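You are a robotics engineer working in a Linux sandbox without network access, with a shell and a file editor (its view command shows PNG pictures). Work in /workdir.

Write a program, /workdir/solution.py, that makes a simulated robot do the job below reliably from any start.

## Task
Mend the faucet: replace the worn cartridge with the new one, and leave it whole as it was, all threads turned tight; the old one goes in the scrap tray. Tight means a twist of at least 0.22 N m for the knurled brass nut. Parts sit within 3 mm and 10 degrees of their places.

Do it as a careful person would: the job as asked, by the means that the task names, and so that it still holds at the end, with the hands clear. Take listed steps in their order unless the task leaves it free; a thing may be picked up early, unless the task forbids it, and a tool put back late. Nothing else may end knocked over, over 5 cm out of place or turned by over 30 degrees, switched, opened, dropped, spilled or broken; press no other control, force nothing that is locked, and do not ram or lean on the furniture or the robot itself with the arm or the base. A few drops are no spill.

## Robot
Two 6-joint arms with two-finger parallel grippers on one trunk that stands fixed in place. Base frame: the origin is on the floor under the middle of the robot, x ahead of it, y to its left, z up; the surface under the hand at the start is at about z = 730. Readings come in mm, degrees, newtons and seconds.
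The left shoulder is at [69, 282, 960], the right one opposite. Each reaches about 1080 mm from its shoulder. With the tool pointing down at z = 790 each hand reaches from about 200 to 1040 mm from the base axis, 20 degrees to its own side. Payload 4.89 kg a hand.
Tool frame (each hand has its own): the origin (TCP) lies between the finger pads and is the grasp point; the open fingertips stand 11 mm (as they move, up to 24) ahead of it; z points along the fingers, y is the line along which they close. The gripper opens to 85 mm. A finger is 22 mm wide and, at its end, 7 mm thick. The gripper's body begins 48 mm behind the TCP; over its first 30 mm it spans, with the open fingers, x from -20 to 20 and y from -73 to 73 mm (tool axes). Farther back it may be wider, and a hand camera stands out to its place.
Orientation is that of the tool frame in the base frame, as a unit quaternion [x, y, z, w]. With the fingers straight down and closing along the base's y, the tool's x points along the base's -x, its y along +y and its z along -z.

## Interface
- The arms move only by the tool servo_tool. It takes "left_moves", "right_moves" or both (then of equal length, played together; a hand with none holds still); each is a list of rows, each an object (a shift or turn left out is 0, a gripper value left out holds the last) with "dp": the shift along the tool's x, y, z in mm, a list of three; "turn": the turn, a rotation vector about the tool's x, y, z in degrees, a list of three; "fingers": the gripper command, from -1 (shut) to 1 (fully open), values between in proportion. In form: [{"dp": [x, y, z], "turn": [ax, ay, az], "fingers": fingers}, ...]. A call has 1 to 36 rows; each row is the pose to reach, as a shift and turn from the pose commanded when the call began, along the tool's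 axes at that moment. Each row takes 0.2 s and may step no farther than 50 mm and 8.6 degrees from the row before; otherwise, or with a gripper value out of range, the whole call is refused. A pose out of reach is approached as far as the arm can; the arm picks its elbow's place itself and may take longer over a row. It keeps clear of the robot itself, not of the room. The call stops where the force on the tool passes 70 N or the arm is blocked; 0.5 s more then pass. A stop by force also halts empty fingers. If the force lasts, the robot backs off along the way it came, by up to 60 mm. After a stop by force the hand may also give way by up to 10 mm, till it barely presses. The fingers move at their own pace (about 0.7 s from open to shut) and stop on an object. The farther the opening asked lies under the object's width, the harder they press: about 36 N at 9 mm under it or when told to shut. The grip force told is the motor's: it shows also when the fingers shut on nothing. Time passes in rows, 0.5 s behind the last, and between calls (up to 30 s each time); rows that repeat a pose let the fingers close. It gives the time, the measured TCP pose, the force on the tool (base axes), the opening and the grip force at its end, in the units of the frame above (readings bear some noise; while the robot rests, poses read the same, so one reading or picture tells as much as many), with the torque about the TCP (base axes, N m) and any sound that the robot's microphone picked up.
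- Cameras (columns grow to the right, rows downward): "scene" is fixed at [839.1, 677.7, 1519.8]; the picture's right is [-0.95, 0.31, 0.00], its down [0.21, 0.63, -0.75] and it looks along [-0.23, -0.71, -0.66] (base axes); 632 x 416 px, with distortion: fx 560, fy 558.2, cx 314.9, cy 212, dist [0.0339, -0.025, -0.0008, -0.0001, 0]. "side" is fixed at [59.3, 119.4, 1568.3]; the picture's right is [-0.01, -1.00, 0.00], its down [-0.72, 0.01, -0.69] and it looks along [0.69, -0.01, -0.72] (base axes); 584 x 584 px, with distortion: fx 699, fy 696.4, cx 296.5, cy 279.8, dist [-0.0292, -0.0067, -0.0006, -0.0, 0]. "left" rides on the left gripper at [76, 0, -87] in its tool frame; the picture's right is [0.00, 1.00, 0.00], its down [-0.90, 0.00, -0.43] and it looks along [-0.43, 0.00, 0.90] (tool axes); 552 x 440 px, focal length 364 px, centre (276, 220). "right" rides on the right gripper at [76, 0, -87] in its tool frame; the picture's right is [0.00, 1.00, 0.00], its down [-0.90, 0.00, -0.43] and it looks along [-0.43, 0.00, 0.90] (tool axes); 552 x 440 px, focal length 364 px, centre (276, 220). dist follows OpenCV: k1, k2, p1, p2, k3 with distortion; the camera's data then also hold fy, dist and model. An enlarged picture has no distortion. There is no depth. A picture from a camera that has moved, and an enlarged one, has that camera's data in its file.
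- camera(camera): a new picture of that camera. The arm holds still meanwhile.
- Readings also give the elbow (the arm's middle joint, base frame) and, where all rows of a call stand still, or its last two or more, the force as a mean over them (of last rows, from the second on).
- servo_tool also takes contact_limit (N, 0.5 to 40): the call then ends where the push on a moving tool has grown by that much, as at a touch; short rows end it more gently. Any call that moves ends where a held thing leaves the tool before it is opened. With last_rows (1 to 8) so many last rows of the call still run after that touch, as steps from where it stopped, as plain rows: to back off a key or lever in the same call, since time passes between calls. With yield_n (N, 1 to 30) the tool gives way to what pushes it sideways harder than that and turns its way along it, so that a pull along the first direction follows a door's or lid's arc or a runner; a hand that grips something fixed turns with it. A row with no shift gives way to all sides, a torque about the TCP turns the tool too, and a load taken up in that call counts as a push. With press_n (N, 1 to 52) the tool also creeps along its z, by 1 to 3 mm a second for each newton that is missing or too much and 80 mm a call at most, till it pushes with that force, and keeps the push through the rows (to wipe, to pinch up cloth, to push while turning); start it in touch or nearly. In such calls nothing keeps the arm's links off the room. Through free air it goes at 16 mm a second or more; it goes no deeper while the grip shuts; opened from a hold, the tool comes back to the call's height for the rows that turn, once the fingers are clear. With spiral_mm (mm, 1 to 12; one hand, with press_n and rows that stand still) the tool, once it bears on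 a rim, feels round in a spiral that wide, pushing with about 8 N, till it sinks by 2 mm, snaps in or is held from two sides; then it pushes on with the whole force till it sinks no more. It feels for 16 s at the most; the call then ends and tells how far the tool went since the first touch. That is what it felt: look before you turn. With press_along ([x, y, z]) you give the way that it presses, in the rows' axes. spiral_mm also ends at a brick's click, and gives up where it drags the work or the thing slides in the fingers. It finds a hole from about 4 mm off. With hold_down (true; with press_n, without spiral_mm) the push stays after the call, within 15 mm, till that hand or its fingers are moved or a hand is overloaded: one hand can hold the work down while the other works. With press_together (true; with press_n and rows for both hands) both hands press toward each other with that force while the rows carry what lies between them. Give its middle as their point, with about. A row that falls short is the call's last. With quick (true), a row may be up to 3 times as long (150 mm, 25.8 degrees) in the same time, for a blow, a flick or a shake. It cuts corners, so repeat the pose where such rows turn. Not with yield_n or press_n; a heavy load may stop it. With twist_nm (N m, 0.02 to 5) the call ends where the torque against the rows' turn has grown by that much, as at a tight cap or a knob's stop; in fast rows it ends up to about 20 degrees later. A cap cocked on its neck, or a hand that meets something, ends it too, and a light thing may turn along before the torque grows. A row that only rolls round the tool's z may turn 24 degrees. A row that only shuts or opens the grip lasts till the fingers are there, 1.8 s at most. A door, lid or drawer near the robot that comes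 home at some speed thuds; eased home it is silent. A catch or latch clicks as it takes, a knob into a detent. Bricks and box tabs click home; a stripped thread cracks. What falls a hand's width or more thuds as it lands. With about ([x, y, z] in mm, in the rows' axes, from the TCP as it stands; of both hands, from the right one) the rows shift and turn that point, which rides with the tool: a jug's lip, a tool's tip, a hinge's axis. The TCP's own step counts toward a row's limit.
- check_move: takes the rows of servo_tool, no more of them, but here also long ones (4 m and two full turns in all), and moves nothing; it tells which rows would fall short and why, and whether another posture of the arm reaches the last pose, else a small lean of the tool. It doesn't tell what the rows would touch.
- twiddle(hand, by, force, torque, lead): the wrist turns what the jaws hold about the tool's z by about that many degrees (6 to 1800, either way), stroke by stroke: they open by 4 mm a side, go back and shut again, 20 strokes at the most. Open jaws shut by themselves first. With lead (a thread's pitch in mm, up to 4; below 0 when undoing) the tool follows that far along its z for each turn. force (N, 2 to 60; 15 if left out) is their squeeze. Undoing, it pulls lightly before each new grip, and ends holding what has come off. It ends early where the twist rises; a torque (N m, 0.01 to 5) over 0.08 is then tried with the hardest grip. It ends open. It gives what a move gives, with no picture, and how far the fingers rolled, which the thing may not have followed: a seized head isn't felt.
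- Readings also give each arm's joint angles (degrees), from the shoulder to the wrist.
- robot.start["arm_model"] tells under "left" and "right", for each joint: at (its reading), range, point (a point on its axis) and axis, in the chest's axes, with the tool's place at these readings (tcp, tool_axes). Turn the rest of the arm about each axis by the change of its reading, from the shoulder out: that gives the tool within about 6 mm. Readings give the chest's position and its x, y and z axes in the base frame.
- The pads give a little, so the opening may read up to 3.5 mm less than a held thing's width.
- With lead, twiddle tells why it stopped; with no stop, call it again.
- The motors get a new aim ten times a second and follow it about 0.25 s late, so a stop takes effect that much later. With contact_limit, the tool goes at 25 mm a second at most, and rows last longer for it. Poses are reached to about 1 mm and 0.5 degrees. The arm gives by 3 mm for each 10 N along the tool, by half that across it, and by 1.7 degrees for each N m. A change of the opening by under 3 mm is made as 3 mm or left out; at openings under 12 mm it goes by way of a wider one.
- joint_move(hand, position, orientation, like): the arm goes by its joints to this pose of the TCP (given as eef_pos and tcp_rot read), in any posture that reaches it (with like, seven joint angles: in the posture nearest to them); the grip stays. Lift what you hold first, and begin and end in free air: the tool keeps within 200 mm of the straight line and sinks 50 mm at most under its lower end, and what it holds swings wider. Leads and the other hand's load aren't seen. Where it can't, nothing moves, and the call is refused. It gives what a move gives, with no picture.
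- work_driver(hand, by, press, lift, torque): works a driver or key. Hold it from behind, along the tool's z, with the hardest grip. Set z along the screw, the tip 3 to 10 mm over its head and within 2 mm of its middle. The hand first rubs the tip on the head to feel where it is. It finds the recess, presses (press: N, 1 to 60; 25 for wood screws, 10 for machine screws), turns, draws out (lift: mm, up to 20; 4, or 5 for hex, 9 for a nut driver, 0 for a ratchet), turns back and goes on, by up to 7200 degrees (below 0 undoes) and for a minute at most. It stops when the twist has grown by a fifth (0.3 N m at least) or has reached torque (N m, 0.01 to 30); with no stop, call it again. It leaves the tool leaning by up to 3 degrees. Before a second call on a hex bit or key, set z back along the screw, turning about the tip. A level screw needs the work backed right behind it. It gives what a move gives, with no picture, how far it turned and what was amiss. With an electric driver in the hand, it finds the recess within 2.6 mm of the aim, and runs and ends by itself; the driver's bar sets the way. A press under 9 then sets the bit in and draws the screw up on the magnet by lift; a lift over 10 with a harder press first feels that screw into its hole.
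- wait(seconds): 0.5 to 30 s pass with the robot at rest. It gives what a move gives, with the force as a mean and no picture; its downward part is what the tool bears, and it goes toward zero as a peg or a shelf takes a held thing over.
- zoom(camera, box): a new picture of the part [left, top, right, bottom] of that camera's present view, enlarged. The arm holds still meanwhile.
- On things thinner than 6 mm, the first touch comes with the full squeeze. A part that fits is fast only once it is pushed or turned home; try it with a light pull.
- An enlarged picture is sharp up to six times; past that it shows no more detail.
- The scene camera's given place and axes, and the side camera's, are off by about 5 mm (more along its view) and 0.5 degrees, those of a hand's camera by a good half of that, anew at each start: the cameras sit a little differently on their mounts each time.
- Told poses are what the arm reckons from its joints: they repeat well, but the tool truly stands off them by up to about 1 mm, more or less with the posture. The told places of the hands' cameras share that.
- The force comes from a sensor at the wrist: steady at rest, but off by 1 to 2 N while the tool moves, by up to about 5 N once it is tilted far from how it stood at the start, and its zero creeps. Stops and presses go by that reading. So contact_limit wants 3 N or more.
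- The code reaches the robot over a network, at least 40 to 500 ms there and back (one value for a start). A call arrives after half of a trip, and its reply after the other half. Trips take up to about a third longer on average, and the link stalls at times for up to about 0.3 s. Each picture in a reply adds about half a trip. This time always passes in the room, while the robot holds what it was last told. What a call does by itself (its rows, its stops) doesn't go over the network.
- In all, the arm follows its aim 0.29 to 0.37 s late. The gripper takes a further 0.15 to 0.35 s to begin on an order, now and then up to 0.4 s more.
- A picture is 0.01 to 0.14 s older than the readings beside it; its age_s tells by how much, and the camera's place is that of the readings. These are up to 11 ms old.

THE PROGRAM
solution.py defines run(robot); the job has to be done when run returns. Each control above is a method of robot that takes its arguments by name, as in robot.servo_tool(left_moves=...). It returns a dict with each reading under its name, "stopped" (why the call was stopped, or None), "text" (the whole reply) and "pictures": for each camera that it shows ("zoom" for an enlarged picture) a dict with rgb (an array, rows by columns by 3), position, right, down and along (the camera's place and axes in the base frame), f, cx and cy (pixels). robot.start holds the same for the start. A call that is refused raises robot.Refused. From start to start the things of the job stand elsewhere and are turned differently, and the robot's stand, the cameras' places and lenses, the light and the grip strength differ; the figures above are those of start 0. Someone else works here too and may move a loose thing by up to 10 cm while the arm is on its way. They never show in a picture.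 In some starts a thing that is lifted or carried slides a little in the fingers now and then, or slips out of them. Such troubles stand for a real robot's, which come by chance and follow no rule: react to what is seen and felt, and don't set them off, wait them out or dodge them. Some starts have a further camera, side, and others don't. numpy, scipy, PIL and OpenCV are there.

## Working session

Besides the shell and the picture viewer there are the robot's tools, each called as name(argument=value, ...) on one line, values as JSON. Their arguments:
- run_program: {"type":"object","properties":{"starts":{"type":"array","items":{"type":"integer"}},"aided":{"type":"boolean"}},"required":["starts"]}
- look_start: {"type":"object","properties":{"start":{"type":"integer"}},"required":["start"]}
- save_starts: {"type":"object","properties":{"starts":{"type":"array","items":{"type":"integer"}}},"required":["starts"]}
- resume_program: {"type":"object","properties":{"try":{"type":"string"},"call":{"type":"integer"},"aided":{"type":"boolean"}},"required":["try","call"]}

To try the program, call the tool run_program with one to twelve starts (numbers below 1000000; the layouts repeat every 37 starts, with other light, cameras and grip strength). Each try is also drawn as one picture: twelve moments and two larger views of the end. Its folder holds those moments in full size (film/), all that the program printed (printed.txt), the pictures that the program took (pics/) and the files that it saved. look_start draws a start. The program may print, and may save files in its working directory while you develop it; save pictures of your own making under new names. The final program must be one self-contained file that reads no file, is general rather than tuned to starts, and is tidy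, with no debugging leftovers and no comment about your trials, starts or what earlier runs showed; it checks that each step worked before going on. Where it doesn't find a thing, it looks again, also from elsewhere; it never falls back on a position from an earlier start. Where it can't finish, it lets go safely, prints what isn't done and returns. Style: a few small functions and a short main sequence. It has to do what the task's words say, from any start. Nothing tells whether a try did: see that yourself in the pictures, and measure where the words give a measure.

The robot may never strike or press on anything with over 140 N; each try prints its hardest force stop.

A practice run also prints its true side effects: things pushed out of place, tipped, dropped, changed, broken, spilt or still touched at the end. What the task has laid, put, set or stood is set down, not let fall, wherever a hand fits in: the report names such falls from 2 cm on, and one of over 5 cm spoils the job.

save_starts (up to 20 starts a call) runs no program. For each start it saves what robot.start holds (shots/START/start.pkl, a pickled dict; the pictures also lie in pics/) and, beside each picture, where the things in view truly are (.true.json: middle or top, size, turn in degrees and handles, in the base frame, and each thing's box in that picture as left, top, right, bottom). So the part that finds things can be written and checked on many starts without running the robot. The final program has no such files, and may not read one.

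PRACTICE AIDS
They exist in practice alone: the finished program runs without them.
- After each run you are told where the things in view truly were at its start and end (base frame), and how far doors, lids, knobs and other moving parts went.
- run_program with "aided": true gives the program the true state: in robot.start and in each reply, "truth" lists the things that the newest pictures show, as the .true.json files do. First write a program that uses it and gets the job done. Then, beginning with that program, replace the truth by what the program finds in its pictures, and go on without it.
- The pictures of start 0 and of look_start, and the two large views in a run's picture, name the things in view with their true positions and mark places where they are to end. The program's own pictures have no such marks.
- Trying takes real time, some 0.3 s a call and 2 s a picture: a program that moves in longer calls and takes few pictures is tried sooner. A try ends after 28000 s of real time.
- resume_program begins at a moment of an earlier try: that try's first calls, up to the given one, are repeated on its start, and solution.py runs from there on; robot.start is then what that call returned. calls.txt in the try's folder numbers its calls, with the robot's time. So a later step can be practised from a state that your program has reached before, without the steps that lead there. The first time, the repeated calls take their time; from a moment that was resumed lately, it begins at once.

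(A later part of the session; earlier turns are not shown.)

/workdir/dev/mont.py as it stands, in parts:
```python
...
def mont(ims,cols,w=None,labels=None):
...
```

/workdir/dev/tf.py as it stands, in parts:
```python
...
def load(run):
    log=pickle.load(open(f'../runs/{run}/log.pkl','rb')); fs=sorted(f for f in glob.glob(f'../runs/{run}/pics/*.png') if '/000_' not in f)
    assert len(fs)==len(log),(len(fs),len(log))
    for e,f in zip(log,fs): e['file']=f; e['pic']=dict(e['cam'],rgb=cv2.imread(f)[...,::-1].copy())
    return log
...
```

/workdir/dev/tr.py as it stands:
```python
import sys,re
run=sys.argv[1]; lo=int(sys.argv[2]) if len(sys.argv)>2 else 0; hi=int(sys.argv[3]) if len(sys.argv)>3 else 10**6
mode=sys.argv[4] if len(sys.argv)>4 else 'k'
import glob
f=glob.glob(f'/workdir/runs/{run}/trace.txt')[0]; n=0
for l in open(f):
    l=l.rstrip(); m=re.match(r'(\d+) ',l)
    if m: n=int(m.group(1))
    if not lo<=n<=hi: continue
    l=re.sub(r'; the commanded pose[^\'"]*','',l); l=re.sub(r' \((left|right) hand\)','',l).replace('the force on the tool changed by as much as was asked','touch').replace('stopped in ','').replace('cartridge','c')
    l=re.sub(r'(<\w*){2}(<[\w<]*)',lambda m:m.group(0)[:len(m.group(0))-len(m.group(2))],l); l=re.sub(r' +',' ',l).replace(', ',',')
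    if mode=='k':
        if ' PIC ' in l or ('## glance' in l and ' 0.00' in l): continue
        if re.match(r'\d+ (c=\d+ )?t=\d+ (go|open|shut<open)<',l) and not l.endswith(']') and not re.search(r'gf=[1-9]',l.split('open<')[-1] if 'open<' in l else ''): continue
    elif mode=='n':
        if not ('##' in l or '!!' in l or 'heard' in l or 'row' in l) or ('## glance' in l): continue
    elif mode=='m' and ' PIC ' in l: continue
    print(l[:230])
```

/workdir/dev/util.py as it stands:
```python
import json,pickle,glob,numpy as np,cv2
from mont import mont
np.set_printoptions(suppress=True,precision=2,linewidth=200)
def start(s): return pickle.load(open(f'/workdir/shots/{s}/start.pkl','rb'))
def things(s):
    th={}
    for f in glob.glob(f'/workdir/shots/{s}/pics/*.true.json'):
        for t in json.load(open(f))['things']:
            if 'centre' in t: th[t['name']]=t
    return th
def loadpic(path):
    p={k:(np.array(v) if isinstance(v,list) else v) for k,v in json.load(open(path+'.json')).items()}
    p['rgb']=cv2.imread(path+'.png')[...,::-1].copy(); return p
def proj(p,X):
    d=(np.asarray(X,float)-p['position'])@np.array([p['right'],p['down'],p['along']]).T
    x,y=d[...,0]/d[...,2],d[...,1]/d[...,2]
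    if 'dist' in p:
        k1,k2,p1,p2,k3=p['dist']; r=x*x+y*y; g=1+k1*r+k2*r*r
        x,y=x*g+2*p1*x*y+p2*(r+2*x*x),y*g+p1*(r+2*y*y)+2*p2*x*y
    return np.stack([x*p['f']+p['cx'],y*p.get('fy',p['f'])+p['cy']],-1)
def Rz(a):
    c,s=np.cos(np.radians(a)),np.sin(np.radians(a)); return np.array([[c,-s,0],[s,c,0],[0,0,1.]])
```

View /workdir/runs/016_start9/film.png

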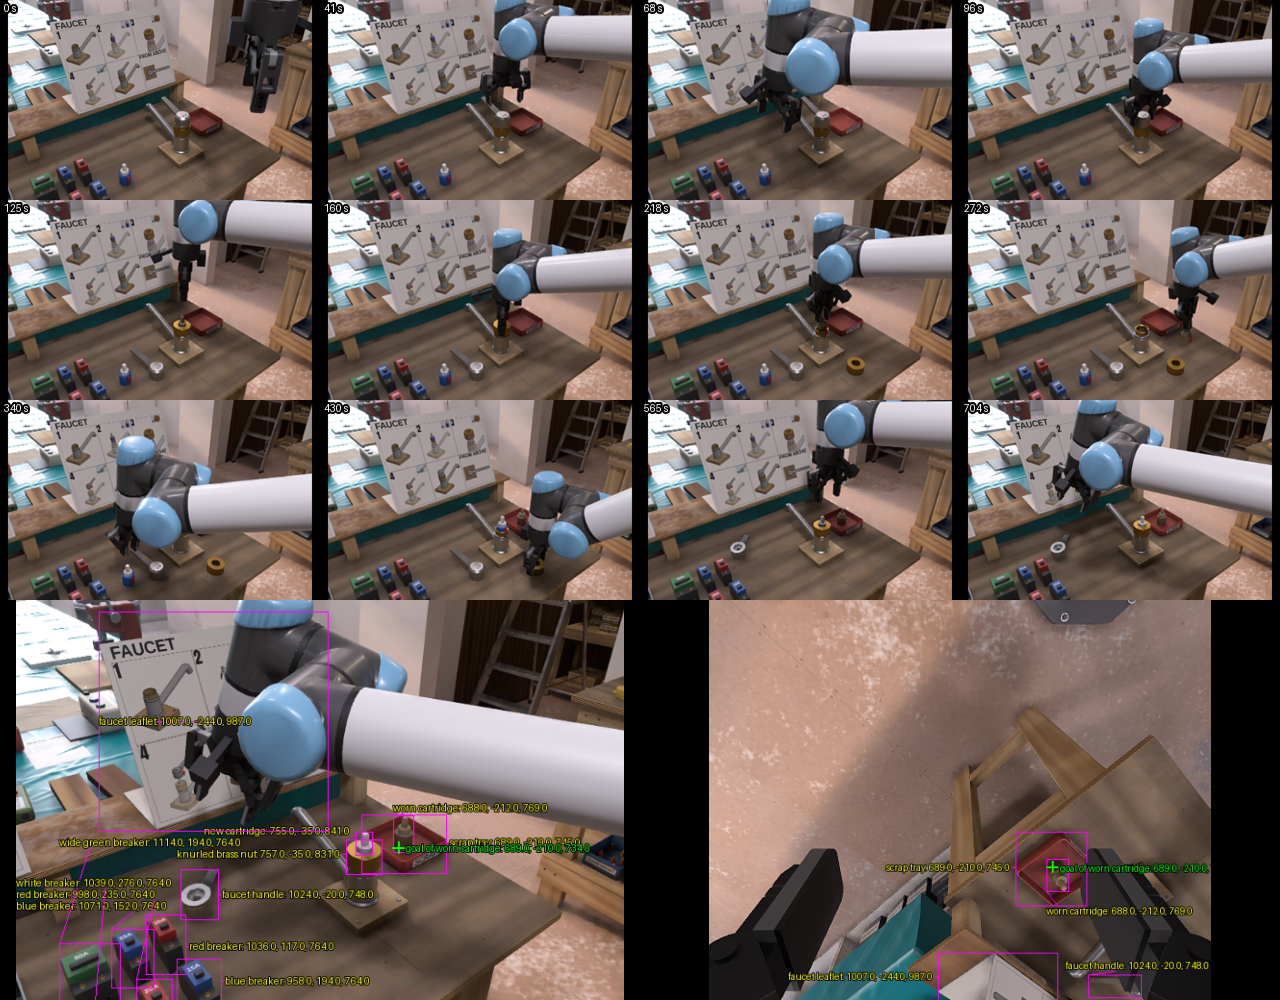

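```bash
cd /workdir && for r in runs/012* runs/013*; do echo "== $r"; grep -E "push_on" $r/trace.txt | grep -v PIC | grep -E " (push_on|feel<push_on|go<push_on|feel<lower)" | sed -e 's/; the commanded.*//' -e 's/the force on the tool changed by as much as was asked/touch/' | sed -e 's/ c=[0-9]*//' -e 's/ t=[0-9]*//' -e 's/q7=[-0-9.]*//' -e 's/stopped in//' | cut -c1-150 | tail -6; done 2>/dev/null | head -70; python3 dev/tr.py 016_start4 325 400 n
```

```text
== runs/012_start0
257 feel<lower_into_place<push_on l p=[687.0, 105.7, 869.4] F=[0.1, -0.3, 1.1] Tz=0.02 gap=47.9 gf=36.1  [" row 13 (left hand): touch
258 push_on l p=[687.2, 105.7, 869.1] F=[-4.2, 1.6, 19.0] Tz=0.02 gap=47.9 gf=35.2  
260 go<push_on l p=[686.9, 105.9, 909.6] F=[-0.6, -0.5, -0.6] Tz=0.0 gap=70.3 gf=0.0  
262 feel<push_on l p=[687.0, 105.6, 909.0] F=[-0.6, -0.5, 0.8] Tz=0.01 gap=0.0 gf=29.1  [" row 3 (left hand): touch
263 push_on l p=[686.6, 105.9, 907.7] F=[-8.4, 3.3, 44.3] Tz=0.01 gap=0.0 gf=25.9  ['heard: snap']
264 go<push_on l p=[686.6, 106.0, 945.1] F=[-0.5, -0.4, 0.3] Tz=0.0 gap=0.0 gf=28.4  
== runs/012_start12
213 feel<lower_into_place<push_on r p=[610.6, -511.2, 868.7] F=[-2.0, 0.1, 9.7] Tz=0.01 gap=48.1 gf=41.9  
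214 push_on r p=[610.7, -511.2, 868.5] F=[-4.8, 0.8, 19.2] Tz=0.01 gap=48.1 gf=42.7  
216 go<push_on r p=[610.6, -511.2, 910.4] F=[0.3, -0.5, -0.5] Tz=-0.01 gap=70.5 gf=0.1  
218 feel<push_on r p=[610.8, -511.0, 909.6] F=[0.4, -0.4, 0.5] Tz=-0.01 gap=0.0 gf=34.7  [" row 3 (right hand): touch
219 push_on r p=[610.8, -510.5, 907.6] F=[-9.1, 5.8, 44.3] Tz=0.0 gap=0.0 gf=32.9  ['heard: snap']
220 go<push_on r p=[610.4, -508.6, 948.1] F=[0.4, -0.5, -0.6] Tz=0.0 gap=0.0 gf=34.5  
== runs/012_start4
== runs/013_start1
244 feel<lower_into_place<push_on l p=[709.7, 40.3, 868.8] F=[-1.3, -0.2, 8.0] Tz=0.01 gap=47.9 gf=32.1  
245 push_on l p=[710.3, 40.3, 867.4] F=[-2.2, -0.1, 19.1] Tz=0.01 gap=47.9 gf=31.9  
247 go<push_on l p=[709.8, 40.1, 908.0] F=[-0.3, -0.5, -0.3] Tz=-0.01 gap=70.3 gf=0.1  
249 feel<push_on l p=[710.3, 40.1, 908.9] F=[-0.7, 0.5, 1.9] Tz=-0.01 gap=0.0 gf=25.3  [" row 3 (left hand): touch
250 push_on l p=[710.6, 40.4, 907.5] F=[-8.5, 6.3, 44.6] Tz=-0.02 gap=0.0 gf=21.7  ['heard: snap']
251 go<push_on l p=[710.7, 40.2, 944.7] F=[-0.6, -0.6, 0.1] Tz=0.0 gap=0.0 gf=24.7  
== runs/013_start10
189 feel<lower_into_place<push_on r p=[720.8, -70.7, 869.3] F=[-1.9, -0.2, 7.9] Tz=0.01 gap=48.0 gf=48.6  
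190 push_on r p=[721.0, -70.5, 869.1] F=[-4.8, 0.7, 20.1] Tz=-0.01 gap=48.0 gf=48.9  
192 go<push_on r p=[721.0, -71.4, 909.7] F=[-0.5, -0.2, -0.5] Tz=-0.01 gap=70.4 gf=0.1  
194 feel<push_on r p=[720.7, -71.2, 910.2] F=[0.0, -0.5, 0.6] Tz=-0.01 gap=0.0 gf=39.5  [" row 3 (right hand): touch
195 push_on r p=[719.9, -71.0, 908.5] F=[-9.7, -3.1, 45.1] Tz=0.02 gap=0.0 gf=39.1  ['heard: snap']
196 go<push_on r p=[719.0, -69.9, 945.3] F=[-0.3, -0.1, -0.4] Tz=0.01 gap=0.0 gf=39.2  
== runs/013_start11
215 feel<lower_into_place<push_on l p=[685.7, 35.4, 870.1] F=[-2.3, 0.5, 9.8] Tz=0.01 gap=47.7 gf=40.8  
216 push_on l p=[685.8, 35.3, 870.0] F=[-4.4, 1.8, 18.1] Tz=0.01 gap=47.7 gf=40.8  
218 go<push_on l p=[686.0, 35.6, 909.8] F=[-0.5, -0.2, 0.0] Tz=0.0 gap=70.1 gf=0.1  
220 feel<push_on l p=[686.0, 35.6, 911.0] F=[-0.6, -0.6, 1.8] Tz=0.02 gap=0.0 gf=32.3  [" row 3 (left hand): touch
221 push_on l p=[685.8, 35.7, 909.6] F=[-10.7, 4.4, 44.0] Tz=0.03 gap=0.0 gf=31.7  ['heard: snap']
222 go<push_on l p=[684.5, 36.2, 945.1] F=[0.2, -0.8, 0.5] Tz=0.02 gap=0.0 gf=34.1  [' row 3 (left hand): the held thing left the tool
== runs/013_start13
207 feel<lower_into_place<push_on l p=[792.7, -0.3, 868.7] F=[-2.8, 1.6, 10.2] Tz=0.0 gap=47.9 gf=38.7  
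208 push_on l p=[792.7, -0.2, 868.6] F=[-4.7, 2.9, 19.1] Tz=-0.02 gap=47.9 gf=38.3  
210 go<push_on l p=[792.6, -0.4, 908.4] F=[0.0, 1.4, 0.5] Tz=-0.02 gap=70.3 gf=0.1  
212 feel<push_on l p=[792.6, -0.4, 909.1] F=[0.5, 0.9, 2.0] Tz=0.01 gap=0.0 gf=29.3  [" row 3 (left hand): touch
213 push_on l p=[792.5, -0.4, 909.1] F=[0.8, 0.9, 2.0] Tz=0.0 gap=0.0 gf=29.3  [' row 2 (left hand): the held thing left the tool
214 go<push_on l p=[792.1, -0.2, 968.2] F=[0.7, 0.7, 0.5] Tz=-0.01 gap=0.0 gf=31.3  
== runs/013_start2
197 feel<lower_into_place<push_on l p=[410.2, 509.4, 869.1] F=[-0.8, 0.4, 0.0] Tz=0.0 gap=48.0 gf=54.3  [" row 13 (left hand): touch
198 push_on l p=[410.3, 509.4, 868.8] F=[-2.0, 1.2, 17.9] Tz=0.01 gap=48.0 gf=53.4  
200 go<push_on l p=[409.7, 509.1, 911.4] F=[-0.1, 0.1, -1.1] Tz=-0.01 gap=70.5 gf=0.0  
202 feel<push_on l p=[410.2, 509.1, 909.4] F=[0.1, 0.1, 0.3] Tz=0.0 gap=0.0 gf=40.6  [" row 3 (left hand): touch
203 push_on l p=[410.2, 509.0, 907.7] F=[-8.3, -4.9, 44.8] Tz=0.02 gap=0.0 gf=44.3  ['heard: snap']
204 go<push_on l p=[410.1, 509.0, 950.6] F=[0.5, -0.4, -0.7] Tz=-0.03 gap=0.0 gf=41.3  
== runs/013_start3
== runs/013_start4
== runs/013_start5
== runs/013_start6
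== runs/013_start7
268 feel<lower_into_place<push_on l p=[791.7, -0.4, 870.0] F=[-1.2, 0.3, 7.2] Tz=-0.02 gap=47.6 gf=40.1  
269 push_on l p=[792.1, -0.5, 868.7] F=[-3.9, 1.8, 18.8] Tz=0.02 gap=47.6 gf=40.3  
271 go<push_on l p=[791.5, -0.5, 907.6] F=[0.5, -0.5, -0.8] Tz=-0.04 gap=70.0 gf=0.0  
273 feel<push_on l p=[791.6, -0.5, 908.9] F=[0.5, -1.3, 0.7] Tz=-0.02 gap=0.0 gf=31.1  [" row 3 (left hand): touch
274 push_on l p=[791.8, -0.8, 907.8] F=[-5.7, 2.0, 45.7] Tz=-0.02 gap=0.0 gf=31.3  ['heard: snap']
275 go<push_on l p=[791.8, -0.6, 942.7] F=[0.3, -0.5, -0.9] Tz=-0.03 gap=0.0 gf=31.0  [' row 3 (left hand): the held thing left the tool
== runs/013_start8
199 feel<lower_into_place<push_on l p=[615.9, 35.1, 869.6] F=[0.5, -0.3, 1.1] Tz=0.01 gap=47.9 gf=48.5  [" row 13 (left hand): touch
200 push_on l p=[616.0, 34.8, 869.4] F=[-3.3, 2.2, 17.8] Tz=0.01 gap=47.9 gf=47.8  
202 go<push_on l p=[616.0, 34.7, 910.8] F=[0.0, 0.0, -0.4] Tz=0.0 gap=70.3 gf=0.1  
204 feel<push_on l p=[616.1, 34.9, 909.2] F=[-0.4, -0.2, 0.9] Tz=0.01 gap=0.0 gf=39.2  [" row 3 (left hand): touch
205 push_on l p=[615.8, 35.0, 907.7] F=[-7.6, 4.9, 44.5] Tz=0.0 gap=0.0 gf=39.1  ['heard: snap']
206 go<push_on l p=[615.4, 35.1, 946.5] F=[0.5, 0.8, -0.4] Tz=0.01 gap=0.0 gf=36.2  
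== runs/013_start9
 ## confirm nut 0.51 p=[809.9 38.7 814.8] yaw=90.9 tilt=0.0 TRUE [810.0,40.0,831.0] 6 t0
 ## seat nut 1.00 p=[809.9 38.7 814.8] yaw=90.9 tilt=0.0 d=[ 0.63 -0.14 -2.24] r=[0. 0. 0.81] TRUE [810.0,40.0,831.0] 6 t0
 ## grip handle 0.00 p=[776.6 163.2 752.9] yaw=59.9 tilt=0.4 TRUE [757.0,132.0,758.0] 60 t0
 ## confirm handle 0.87 p=[776.5 163.6 730.9] yaw=59.8 tilt=0.4 TRUE [757.0,132.0,758.0] 60 t0
 ## measure handle 0.92 p=[810.2 36.8 889.7] yaw=89.3 tilt=0.6 d=[-0.39 0.14 0.61] r=[0.6 0.04 0.69] TRUE [810.0,0.0,917.0] 89 t1
 ## lowered handle 1.19 p=[810.5 38.6 847.6] yaw=90.4 tilt=0.2 TRUE [810.0,2.0,875.0] 90 t0
355 c=62 t=716 feel<push_on l p=[810.1,38.1,910.4] F=[-0.1,-1.0,1.3] Tz=0.02 gap=14.0 gf=0.0 q7=-71.1 ["row 5: touch's line,as far along as th"]
356 c=62 t=721 push_on l p=[809.6,38.7,908.7] F=[-7.2,4.7,51.7] Tz=0.02 gap=19.5 gf=16.4 q7=-71.2 ['heard: snap']
357 c=62 t=722 go<push_on l p=[809.9,38.9,938.9] F=[-0.3,-0.5,-0.7] Tz=0.03 gap=12.5 gf=0.0 q7=-71.2 ['heard: pop','row 3: the held thing left the tool']
 !! A mishap: a move was stopped: row 3: the held thing left the tool
 ## sighted handle 0.68 p=[809.8 37.8 846.6] yaw=85.1 tilt=0.0 TRUE [810.0,1.0,872.0] 90 t2
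 ## find handle 0.64 p=[809.8 38.4 845.9] yaw=84.7 tilt=1.7 TRUE [810.0,1.0,872.0] 90 t2
 ## grip handle 0.00 p=[809.8 37.7 867.8] yaw=84.7 tilt=1.7 TRUE [810.0,1.0,872.0] 90 t2
 ## confirm handle 0.64 p=[809.8 38.6 845.9] yaw=84.4 tilt=1.7 TRUE [810.0,1.0,872.0] 90 t2
376 c=85 t=778 go<lift<take l p=[809.3,37.5,913.3] F=[-0.4,-0.3,-0.5] Tz=0.0 gap=37.2 gf=0.1 q7=-77.1 ['row 1: the held thing left the tool']
 !! A mishap: a move was stopped: row 1: the held thing left the tool
 ## sighted handle 0.45 p=[790.4 52.9 860.8] yaw=73.1 tilt=90.0 TRUE [618.0,-49.0,764.0] 8 t89
 ## find handle 0.31 p=[790.7 68.9 886.8] yaw=71.4 tilt=90.0 TRUE [618.0,-49.0,764.0] 8 t89
 ## sighted handle 0.45 p=[640.2 141.8 751.7] yaw=0.9 tilt=90.0 TRUE [618.0,-49.0,764.0] 8 t89
 ## find handle 0.46 p=[674.9 72.5 756.8] yaw=24.3 tilt=92.4 TRUE [618.0,-49.0,764.0] 8 t89
 ## sighted handle 0.45 p=[807.1 74.3 877.6] yaw=-132.6 tilt=90.0 TRUE [618.0,-49.0,764.0] 8 t89
 ## find handle 0.39 p=[829.4 35.1 889.6] yaw=86.0 tilt=166.2 TRUE [618.0,-49.0,764.0] 8 t89
 ## sighted handle 0.44 p=[653.2 99.8 761.4] yaw=-156.1 tilt=90.0 TRUE [618.0,-49.0,764.0] 8 t89
```

```bash
cd /workdir && cat dev/rp.py dev/tq.py dev/tp.py dev/mont.py dev/tf.py; python3 dev/tr.py 016_start4 400 540 n | grep -v "sighted" | cut -c1-130
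```

```text
# replay helpers: pictures of a run as Views, with the mount and faucet that the run measured
import re,glob,pickle,time
from util import *
from core import *
from tf import load,CAM
NM={'handle':'faucet handle','nut':'knurled brass nut','worn':'worn cartridge','new':'new cartridge','tray':'scrap tray'}
class R: pass
class Run:
    def __init__(s,run):
        s.name=run; s.log=load(run); s.lines=open(f'../runs/{run}/trace.txt').read().split('\n')
        m=[l for l in s.lines if '## faucet faucet' in l][-1]; g=lambda k:np.array(re.search(k+r'=\[(.*?)\]',m).group(1).split(),float)
        s.F=shift(*g(' p'))@turn(z=float(re.search(r'yaw=(\S+)',m).group(1))); s.M=shift(*g(' d'))@turn(*g(' r'))
        s.by={e['n']:e for e in s.log}; T={}
        for e in s.log:
            T={**T,**{t['name']:t for t in e['truth'] or [] if 'centre' in t}}; e['T']=T
        r=R(); r.start=start(0); s.b=Bench(r); s.b.faucet=s.F
    def view(s,n,nm=None):
        e=s.by[n]; side=e['kw']['camera']; v=View(e['pic'],s.M); tool=v.pose@inv(s.M)@inv(CAM)
        v.screens=[(KEEP_OUT,s.F),(BODY,s.F),(gripper(round(e['told'][side+'_finger_gap']))[:4],tool)]
        for k in ('worn','new','nut','handle','tray'):
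            t=e['T'].get(NM[k]); p=getattr(s.b,k)
            if k!=nm and t and t['tilt']<3:
                Rz_=turn(z=t['yaw']-90); d=dots(p.solids,np.eye(4)); c=(d.max(0)+d.min(0))/2
                v.screens.append((p.solids,shift(*t['centre'])@Rz_@shift(*-c)))
        return v
    def draw(s,n,v,items=()):
        im=s.by[n]['pic']['rgb'][...,::-1].copy()
        for solids,pose in items:
            for u in v.edges(solids,pose,1500)[1]: cv2.circle(im,(int(round(u[0])),int(round(u[1]))),0,(0,255,0),-1)
        cv2.putText(im,f'{s.name} {n}',(5,20),0,.6,(255,255,255),2); return im
    def pairs(s):
        # (part, picture numbers, first guess) of each close look
        out=[]; guess=None; ns=[]
        for l in s.lines:
            g=re.search(r'## (sighted|find) (\w+)\D*([-\d.]+)(?: p=\[(.*?)\])?',l)
            if g and g.group(1)=='sighted': ns=[]; guess=g.group(4)
            elif g and ns: out.append(({'scrap':'tray'}.get(g.group(2),g.group(2)),ns,float(g.group(3))))
            elif ' PIC ' in l: ns=ns+[int(l.split()[0])]
        return out
# planner coverage for tumbled parts
from tp import *
seed=int(sys.argv[1]); rng=np.random.default_rng(seed); names=sys.argv[3:] or ['new','nut','handle']; tally={}
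for it in range(int(sys.argv[2])):
    s=int(rng.integers(36)); b=setup(s); nm=names[it%len(names)]; part=getattr(b,nm)
    for p in (b.handle,b.nut): dry(b,p,partial(free_spots,b,p,[0]))
    b.worn.pose=b.tray.pose@shift(z=4)
    if nm in('nut','handle'): b.new.pose=b.faucet@shift(z=76)
    if nm=='handle': b.nut.pose=b.faucet@shift(z=87)
    k=int(rng.integers(1,len(part.rests)))
    while True:
        xy=rng.uniform((-180,-220),(180,220)); z=PLATE if abs(xy).max()<50 else 0
        part.pose=b.faucet@shift(*xy,z)@turn(z=rng.uniform(0,360))@part.rests[k]@turn(z=rng.uniform(60,300) if nm=='new' else 0)
        if clearance((part.solids,part.pose),b.things(part))>-0.3: break
    c=clearance((part.solids,part.pose),b.things(part)); sp=b.hand.posture(above(shift(*part.middle())@DOWN))[0]
    t0=time.time(); out=dry(b,part,goals_for(b,part)); ok=out[-1] not in('NONE','LOOP'); tally.setdefault((nm,k),[]).append(ok)
    if not ok or time.time()-t0>20: print(s,nm,k,xy.round(),f'c={c:.0f} sp={sp:.0f}',*out,f'{time.time()-t0:.0f}s',flush=True)
print({k:f'{sum(v)}/{len(v)}' for k,v in tally.items()})
import sys,time
from util import start,things
from core import *
np.set_printoptions(suppress=True,precision=0,linewidth=200)
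class R: pass
def setup(s):
    r=R(); r.start=start(s); T=things(s); b=Bench(r)
    P=lambda n:shift(*T[n].get('centre',T[n].get('top'))[:2],730)@turn(z=T[n]['yaw']-90)
    b.faucet=P('knurled brass nut'); b.new.pose=P('new cartridge'); b.tray.pose=P('scrap tray') if 'scrap tray' in T else b.faucet@shift(40,160)
    def spare(hand):
        places = [(b.faucet, 0)] + [(part.pose, 90) for part in (b.new, b.tray) if part.pose is not None]
        return min(hand.posture(above(shift(*pose[:3, 3]) @ DOWN))[0] + by_leaning for pose, by_leaning in places)
    idle,b.hand=sorted(b.hands.values(),key=spare)
    for part in (b.worn,b.nut,b.handle): part.pose = b.faucet @ shift(z=part.seat)
    return b
def dry(b,part,goals):
    out=[]
    for _ in range(5):
        targets=[goals]+[partial(free_spots,b,part,[a]) for a in tilts(part)]
        grip,target=next((c for c in ((choose(b,part,t),t) for t in targets) if c[0]),(None,None))
        if not grip: return out+['NONE']
        part.pose=next(target(grip)); l=inv(b.faucet)@part.pose; out.append(f"{grip.width}/{grip.pitch}>{l[0,3]:.0f},{l[1,3]:.0f},t{tilt(l):.0f}")
        if target is goals: return out
        if 10<tilt(part.pose)<40: part.pose=shift(*part.middle()[:2],730)@turn(z=bearing(part.pose[:,0]))
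    return out+['LOOP']
def goals_for(b,part):
    seat=b.faucet@shift(z=part.seat)
    if part is b.worn: return lambda g:(p for a in (0,90) for p in headings(b,part,g,apply(b.tray.pose,(0,0,4)),righted(part,g,a)))
    if part is b.nut: return lambda g:headings(b,part,g,seat[:3,3]+(0,0,5),np.eye(4))
    return lambda g:iter([seat]*way_is_free(b,part,seat,g))
if __name__=='__main__':
  for s in map(int,sys.argv[1:]):
    b=setup(s); t0=time.time(); out=[s,b.hand.side[0]]
    for part in (b.handle,b.nut): out+=dry(b,part,partial(free_spots,b,part,[0]))
    for part in (b.worn,b.new,b.nut,b.handle): out+=['|']+[x.split('>')[0] for x in dry(b,part,goals_for(b,part))]
    print(*out,f'{time.time()-t0:.1f}s',flush=True)
import sys,cv2,numpy as np
def mont(ims,cols,w=None,labels=None):
    H=max(i.shape[0] for i in ims);W=max(i.shape[1] for i in ims)
    rows=(len(ims)+cols-1)//cols
    out=np.zeros((rows*H,cols*W,3),np.uint8)
    for k,i in enumerate(ims):
        if i.ndim==2: i=cv2.cvtColor(i,cv2.COLOR_GRAY2BGR)
        r,c=divmod(k,cols); out[r*H:r*H+i.shape[0],c*W:c*W+i.shape[1]]=i
        if labels: cv2.putText(out,str(labels[k]),(c*W+3,r*H+16),0,0.55,(0,255,255),2)
    if w: out=cv2.resize(out,(w,int(out.shape[0]*w/out.shape[1])),interpolation=cv2.INTER_AREA)
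    return out
if __name__=='__main__':
    o,cols,w=sys.argv[1],int(sys.argv[2]),int(sys.argv[3])
    fs=sys.argv[4:]
    cv2.imwrite(o,mont([cv2.imread(f) for f in fs],cols,w or None,[f.replace('shots/','').replace('pics/','').replace('.png','')[-28:] for f in fs]))
# faucet measurement, replayed on saved pictures with disturbed first guesses
import sys,time,pickle,glob
from util import *
from core import *
CAM=np.eye(4); CAM[:3]=np.array([[0,1,0],[-0.9028,0,-0.43],[-0.43,0,0.9028],[76,0,-87]]).T
def load(run):
    log=pickle.load(open(f'../runs/{run}/log.pkl','rb')); fs=sorted(f for f in glob.glob(f'../runs/{run}/pics/*.png') if '/000_' not in f)
    assert len(fs)==len(log),(len(fs),len(log))
    for e,f in zip(log,fs): e['file']=f; e['pic']=dict(e['cam'],rgb=cv2.imread(f)[...,::-1].copy())
    return log
def mk(e,gap=85):
    v=View(e['pic']); v.screens=[(gripper(gap)[:4],v.pose@inv(CAM))]; return v
if __name__=='__main__':
  rng=np.random.default_rng(0)
  for run in sys.argv[1:]:
    L=[e for e in load(run) if 'measure_faucet' in e['stack']]
    n=[t for t in L[0]['truth'] if t['name'].startswith('knur')][0]; F=shift(*n['centre'][:2],730)@turn(z=n['yaw']-90); out=[]
    for k in range(4):
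        G=shift(*rng.uniform(-15,15,2))@F@turn(z=rng.uniform(-10,10)); whole=mk(L[1]); vs=[mk(e) for e in L if e is not L[1]]; t0=time.time()
        singles=[best((likeness(FAUCET,p,[v]),p) for p in [refine(FAUCET,p,[v],(8,8,3,0,0,6,0))[0] for _,p in search(FAUCET,[G@turn(z=y) for y in range(-14,15,2)],v,28)[:3]]) for v in vs]
        tops=np.array([apply(p,(0,0,130)) for _,p in singles]); mid=np.r_[tops.mean(axis=0)[:2],860]
        M0=shift(*np.mean([(mid-t)@v.pose[:3,:3] for t,v in zip(tops,vs)],axis=0))
        for v in vs: v.pose=v.pose@M0
        P=at_height(shift(*mid),730)@turn(z=bearing(sum(p[:,0] for _,p in singles))); e1=inv(F)@P
        P,M=refine(FAUCET,P,vs,(10,10,0,0,0,10,0),mount_play=(4,4,4,.4,.4,.4)); M=M0@M; e=inv(F)@P
        if k==0: out.append(np.array([s for s,_ in singles]))
        out.append(f"[{apart(e1,np.eye(4)):.0f} {bearing(e1[:,0]):.0f}] {likeness(FAUCET,P,vs):.2f} {e[0,3]:.1f},{e[1,3]:.1f},{bearing(e[:,0]):.1f}")
    print(run,*out,M[:3,3].round(1),rotvec(M).round(1),f'{time.time()-t0:.0f}s',flush=True)
 ## find handle 0.37 p=[662.8 60.8 751. ] yaw=101.7 tilt=95.3 TRUE [618.0,-49.0,764.0] 8 t89
 ## find handle 0.35 p=[797.1 36.7 885. ] yaw=95.5 tilt=170.0 TRUE [618.0,-49.0,764.0] 8 t89
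 ## find handle 0.53 p=[558.6 15.5 748.1] yaw=-83.1 tilt=88.6 TRUE [618.0,-49.0,764.0] 8 t89
 !! A mishap: the handle cannot be gripped where it lies.
 ## find handle 0.33 p=[818.6 46. 894.4] yaw=81.4 tilt=171.9 TRUE [618.0,-49.0,764.0] 8 t89
 ## find handle 0.38 p=[618.3 65.6 752.7] yaw=108.0 tilt=92.7 TRUE [618.0,-49.0,764.0] 8 t89
 ## find handle 0.34 p=[814.5 48.4 900. ] yaw=83.9 tilt=175.1 TRUE [618.0,-49.0,764.0] 8 t89
 ## find handle 0.52 p=[653.7 65.9 756.2] yaw=14.8 tilt=91.1 TRUE [618.0,-49.0,764.0] 8 t89
 !! A mishap: the handle cannot be gripped where it lies.
 ## find handle 0.36 p=[669. 69.5 749.7] yaw=21.5 tilt=92.8 TRUE [618.0,-49.0,764.0] 8 t89
 ## find handle 0.39 p=[623.5 51. 759.9] yaw=108.8 tilt=87.5 TRUE [618.0,-49.0,764.0] 8 t89
 ## find handle 0.35 p=[796.6 46.5 885.7] yaw=83.7 tilt=173.0 TRUE [618.0,-49.0,764.0] 8 t89
 ## find handle 0.32 p=[552.1 52.7 768.9] yaw=-87.9 tilt=168.2 TRUE [618.0,-49.0,764.0] 8 t89
 ## find handle 0.38 p=[797.2 57.5 876.4] yaw=73.6 tilt=96.3 TRUE [618.0,-49.0,764.0] 8 t89
 ## find handle 0.31 p=[752.5 33.8 747.9] yaw=108.4 tilt=93.5 TRUE [618.0,-49.0,764.0] 8 t89
 ## find handle 0.36 p=[796.5 42.1 897.3] yaw=82.9 tilt=168.5 TRUE [618.0,-49.0,764.0] 8 t89
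 ## find handle 0.25 p=[996. 243.6 771.9] yaw=-2.5 tilt=166.9 TRUE [618.0,-49.0,764.0] 8 t89
 ## find handle 0.34 p=[792.2 52.2 886.7] yaw=69.6 tilt=90.4 TRUE [618.0,-49.0,764.0] 8 t89
 ## find handle 0.40 p=[672.4 25.7 754.6] yaw=24.9 tilt=91.0 TRUE [618.0,-49.0,764.0] 8 t89
 ## find handle 0.36 p=[840.4 46.6 880.9] yaw=108.7 tilt=90.6 TRUE [618.0,-49.0,764.0] 8 t89
 ## find handle 0.16 p=[959.5 183.8 753.2] yaw=-59.2 tilt=88.3 TRUE [618.0,-49.0,764.0] 8 t89
 !! A mishap: the handle is nowhere to be seen.
 ## find handle 0.44 p=[644.4 139.4 750.4] yaw=-160.1 tilt=96.1 TRUE [618.0,-49.0,764.0] 8 t89
 ## find handle 0.55 p=[623.9 52.3 753.4] yaw=108.5 tilt=86.5 TRUE [618.0,-49.0,764.0] 8 t89
 !! A mishap: the handle cannot be gripped where it lies.
 !! Stopped: the work on the handle failed again and again. Not done: press the handle on.
```

```bash
cd /workdir && grep " PIC " runs/016_start4/trace.txt | awk '$1>376{print $1,$6}' | tr '\n' ' '; grep " PIC " runs/016_start9/trace.txt | awk '$1>258{print $1,$6}' | tr '\n' ' '; ls runs/016_start4/pics/*.png | awk -F/ '{print $4}' | awk -F_ '$1>376' | tr '\n' ' '; P=runs/016_start4/pics; python3 dev/mont.py dev/m1.png 3 1500 $(ls $P/*_left.png | awk -F/ '{split($4,a,"_"); if(a[1]>376) print}' | head -6) runs/016_start9/pics/262_left.png runs/016_start9/pics/268_zoom.png runs/016_start9/pics/271_zoom.png
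```

```text
380 new 382 new 385 new 387 new 390 new 392 new 394 new 398 new 400 new 403 new 405 new 407 new 410 new 412 new 416 new 420 new 422 new 425 new 427 new 430 new 432 new 434 new 438 new 440 new 443 new 447 new 449 new 452 new 454 new 458 new 460 new 462 new 465 new 467 new 470 new 472 new 474 new 478 new 480 new 483 new 485 new 487 new 490 new 492 new 496 new 498 new 500 new 503 new 505 new 508 new 510 new 512 new 516 new 518 new 521 new 525 new 527 new 530 new 532 new 536 new 262 new 264 new 266 new 268 new 271 new 275 new 277 new 281 new 285 new 287 new 290 new 294 new 296 new 299 new 303 new 305 new 309 new 378_zoom.png 384_zoom.png 394_zoom.png 408_left.png 410_zoom.png 413_zoom.png 419_zoom.png 428_left.png 430_zoom.png 434_zoom.png 436_zoom.png 439_zoom.png 442_left.png 444_zoom.png 448_zoom.png 451_zoom.png 454_zoom.png 456_left.png 458_zoom.png 461_zoom.png 464_zoom.png 468_zoom.png 472_left.png 474_zoom.png 477_zoom.png 480_zoom.png 483_zoom.png 485_left.png 487_zoom.png 491_zoom.png 494_zoom.png 497_zoom.png 501_left.png 503_zoom.png 506_zoom.png 509_zoom.png 513_zoom.png 515_left.png 517_zoom.png 520_zoom.png 523_zoom.png 526_zoom.png 528_left.png 530_zoom.png 534_zoom.png 536_zoom.png 540_zoom.png 542_left.png 544_zoom.png 547_zoom.png 549_zoom.png 554_zoom.png 556_left.png 558_zoom.png 561_zoom.png 563_zoom.png 566_zoom.png 568_left.png 571_zoom.png 575_zoom.png 577_zoom.png 580_zoom.png 584_left.png 586_zoom.png 589_zoom.png 592_zoom.png 596_zoom.png [ WARN:0@0.052] global loadsave.cpp:275 findDecoder imread_('runs/016_start9/pics/262_left.png'): can't open/read file: check file path/integrity
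[ WARN:0@0.052] global loadsave.cpp:275 findDecoder imread_('runs/016_start9/pics/268_zoom.png'): can't open/read file: check file path/integrity
[ WARN:0@0.052] global loadsave.cpp:275 findDecoder imread_('runs/016_start9/pics/271_zoom.png'): can't open/read file: check file path/integrity
Traceback (most recent call last):
  File "/workdir/dev/mont.py", line 15, in <module>
    cv2.imwrite(o,mont([cv2.imread(f) for f in fs],cols,w or None,[f.replace('shots/','').replace('pics/','').replace('.png','')[-28:] for f in fs]))
                  ~~~~^^^^^^^^^^^^^^^^^^^^^^^^^^^^^^^^^^^^^^^^^^^^^^^^^^^^^^^^^^^^^^^^^^^^^^^^^^^^^^^^^^^^^^^^^^^^^^^^^^^^^^^^^^^^^^^^^^^^^^^^^^^^^^
  File "/workdir/dev/mont.py", line 3, in mont
    H=max(i.shape[0] for i in ims);W=max(i.shape[1] for i in ims)
  File "/workdir/dev/mont.py", line 3, in <genexpr>
    H=max(i.shape[0] for i in ims);W=max(i.shape[1] for i in ims)
          ^^^^^^^
AttributeError: 'NoneType' object has no attribute 'shape'
```

View /workdir/dev/m1.png

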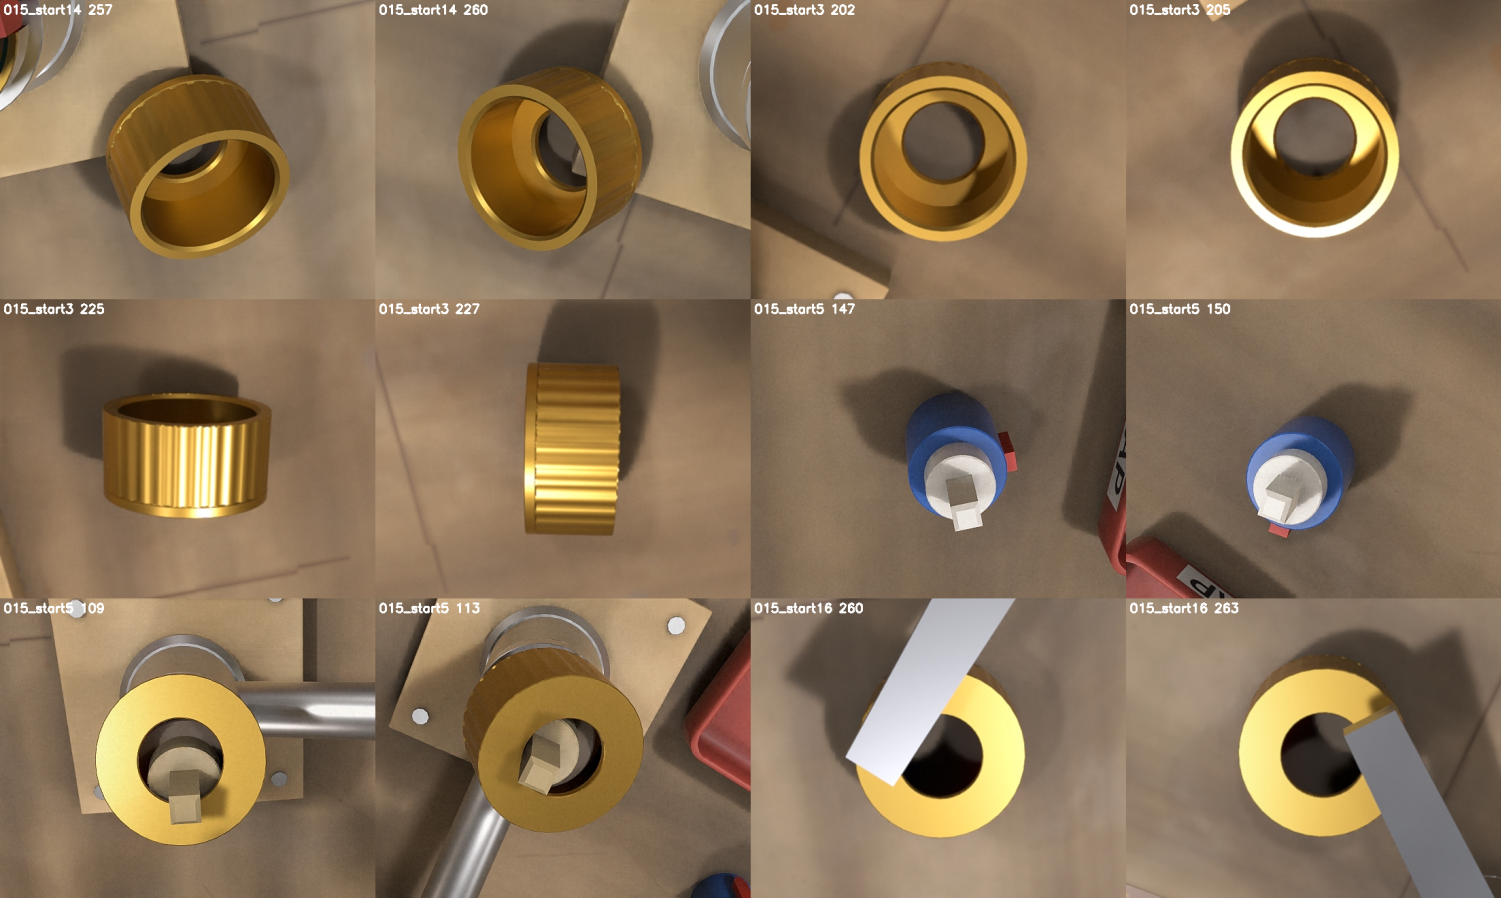

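```bash
cd /workdir/dev && cat > sh.py <<'EOF'
# sh.py cols width run:n,n,... run:n...
import sys,cv2
from tf import load
from mont import mont
ims=[];lab=[]
for a in sys.argv[3:]:
    run,ns=a.split(':'); by={e['n']:e for e in load(run)}
    for n in ns.split(','): ims.append(by[int(n)]['pic']['rgb'][...,::-1]); lab.append(f'{run[-7:]} {n}')
cv2.imwrite('m1.png',mont(ims,int(sys.argv[1]),int(sys.argv[2]),lab))
EOF
python3 sh.py 3 1500 016_start4:380,398,416,438,478,536 016_start9:262,268,271
```

```text
(no output)
```

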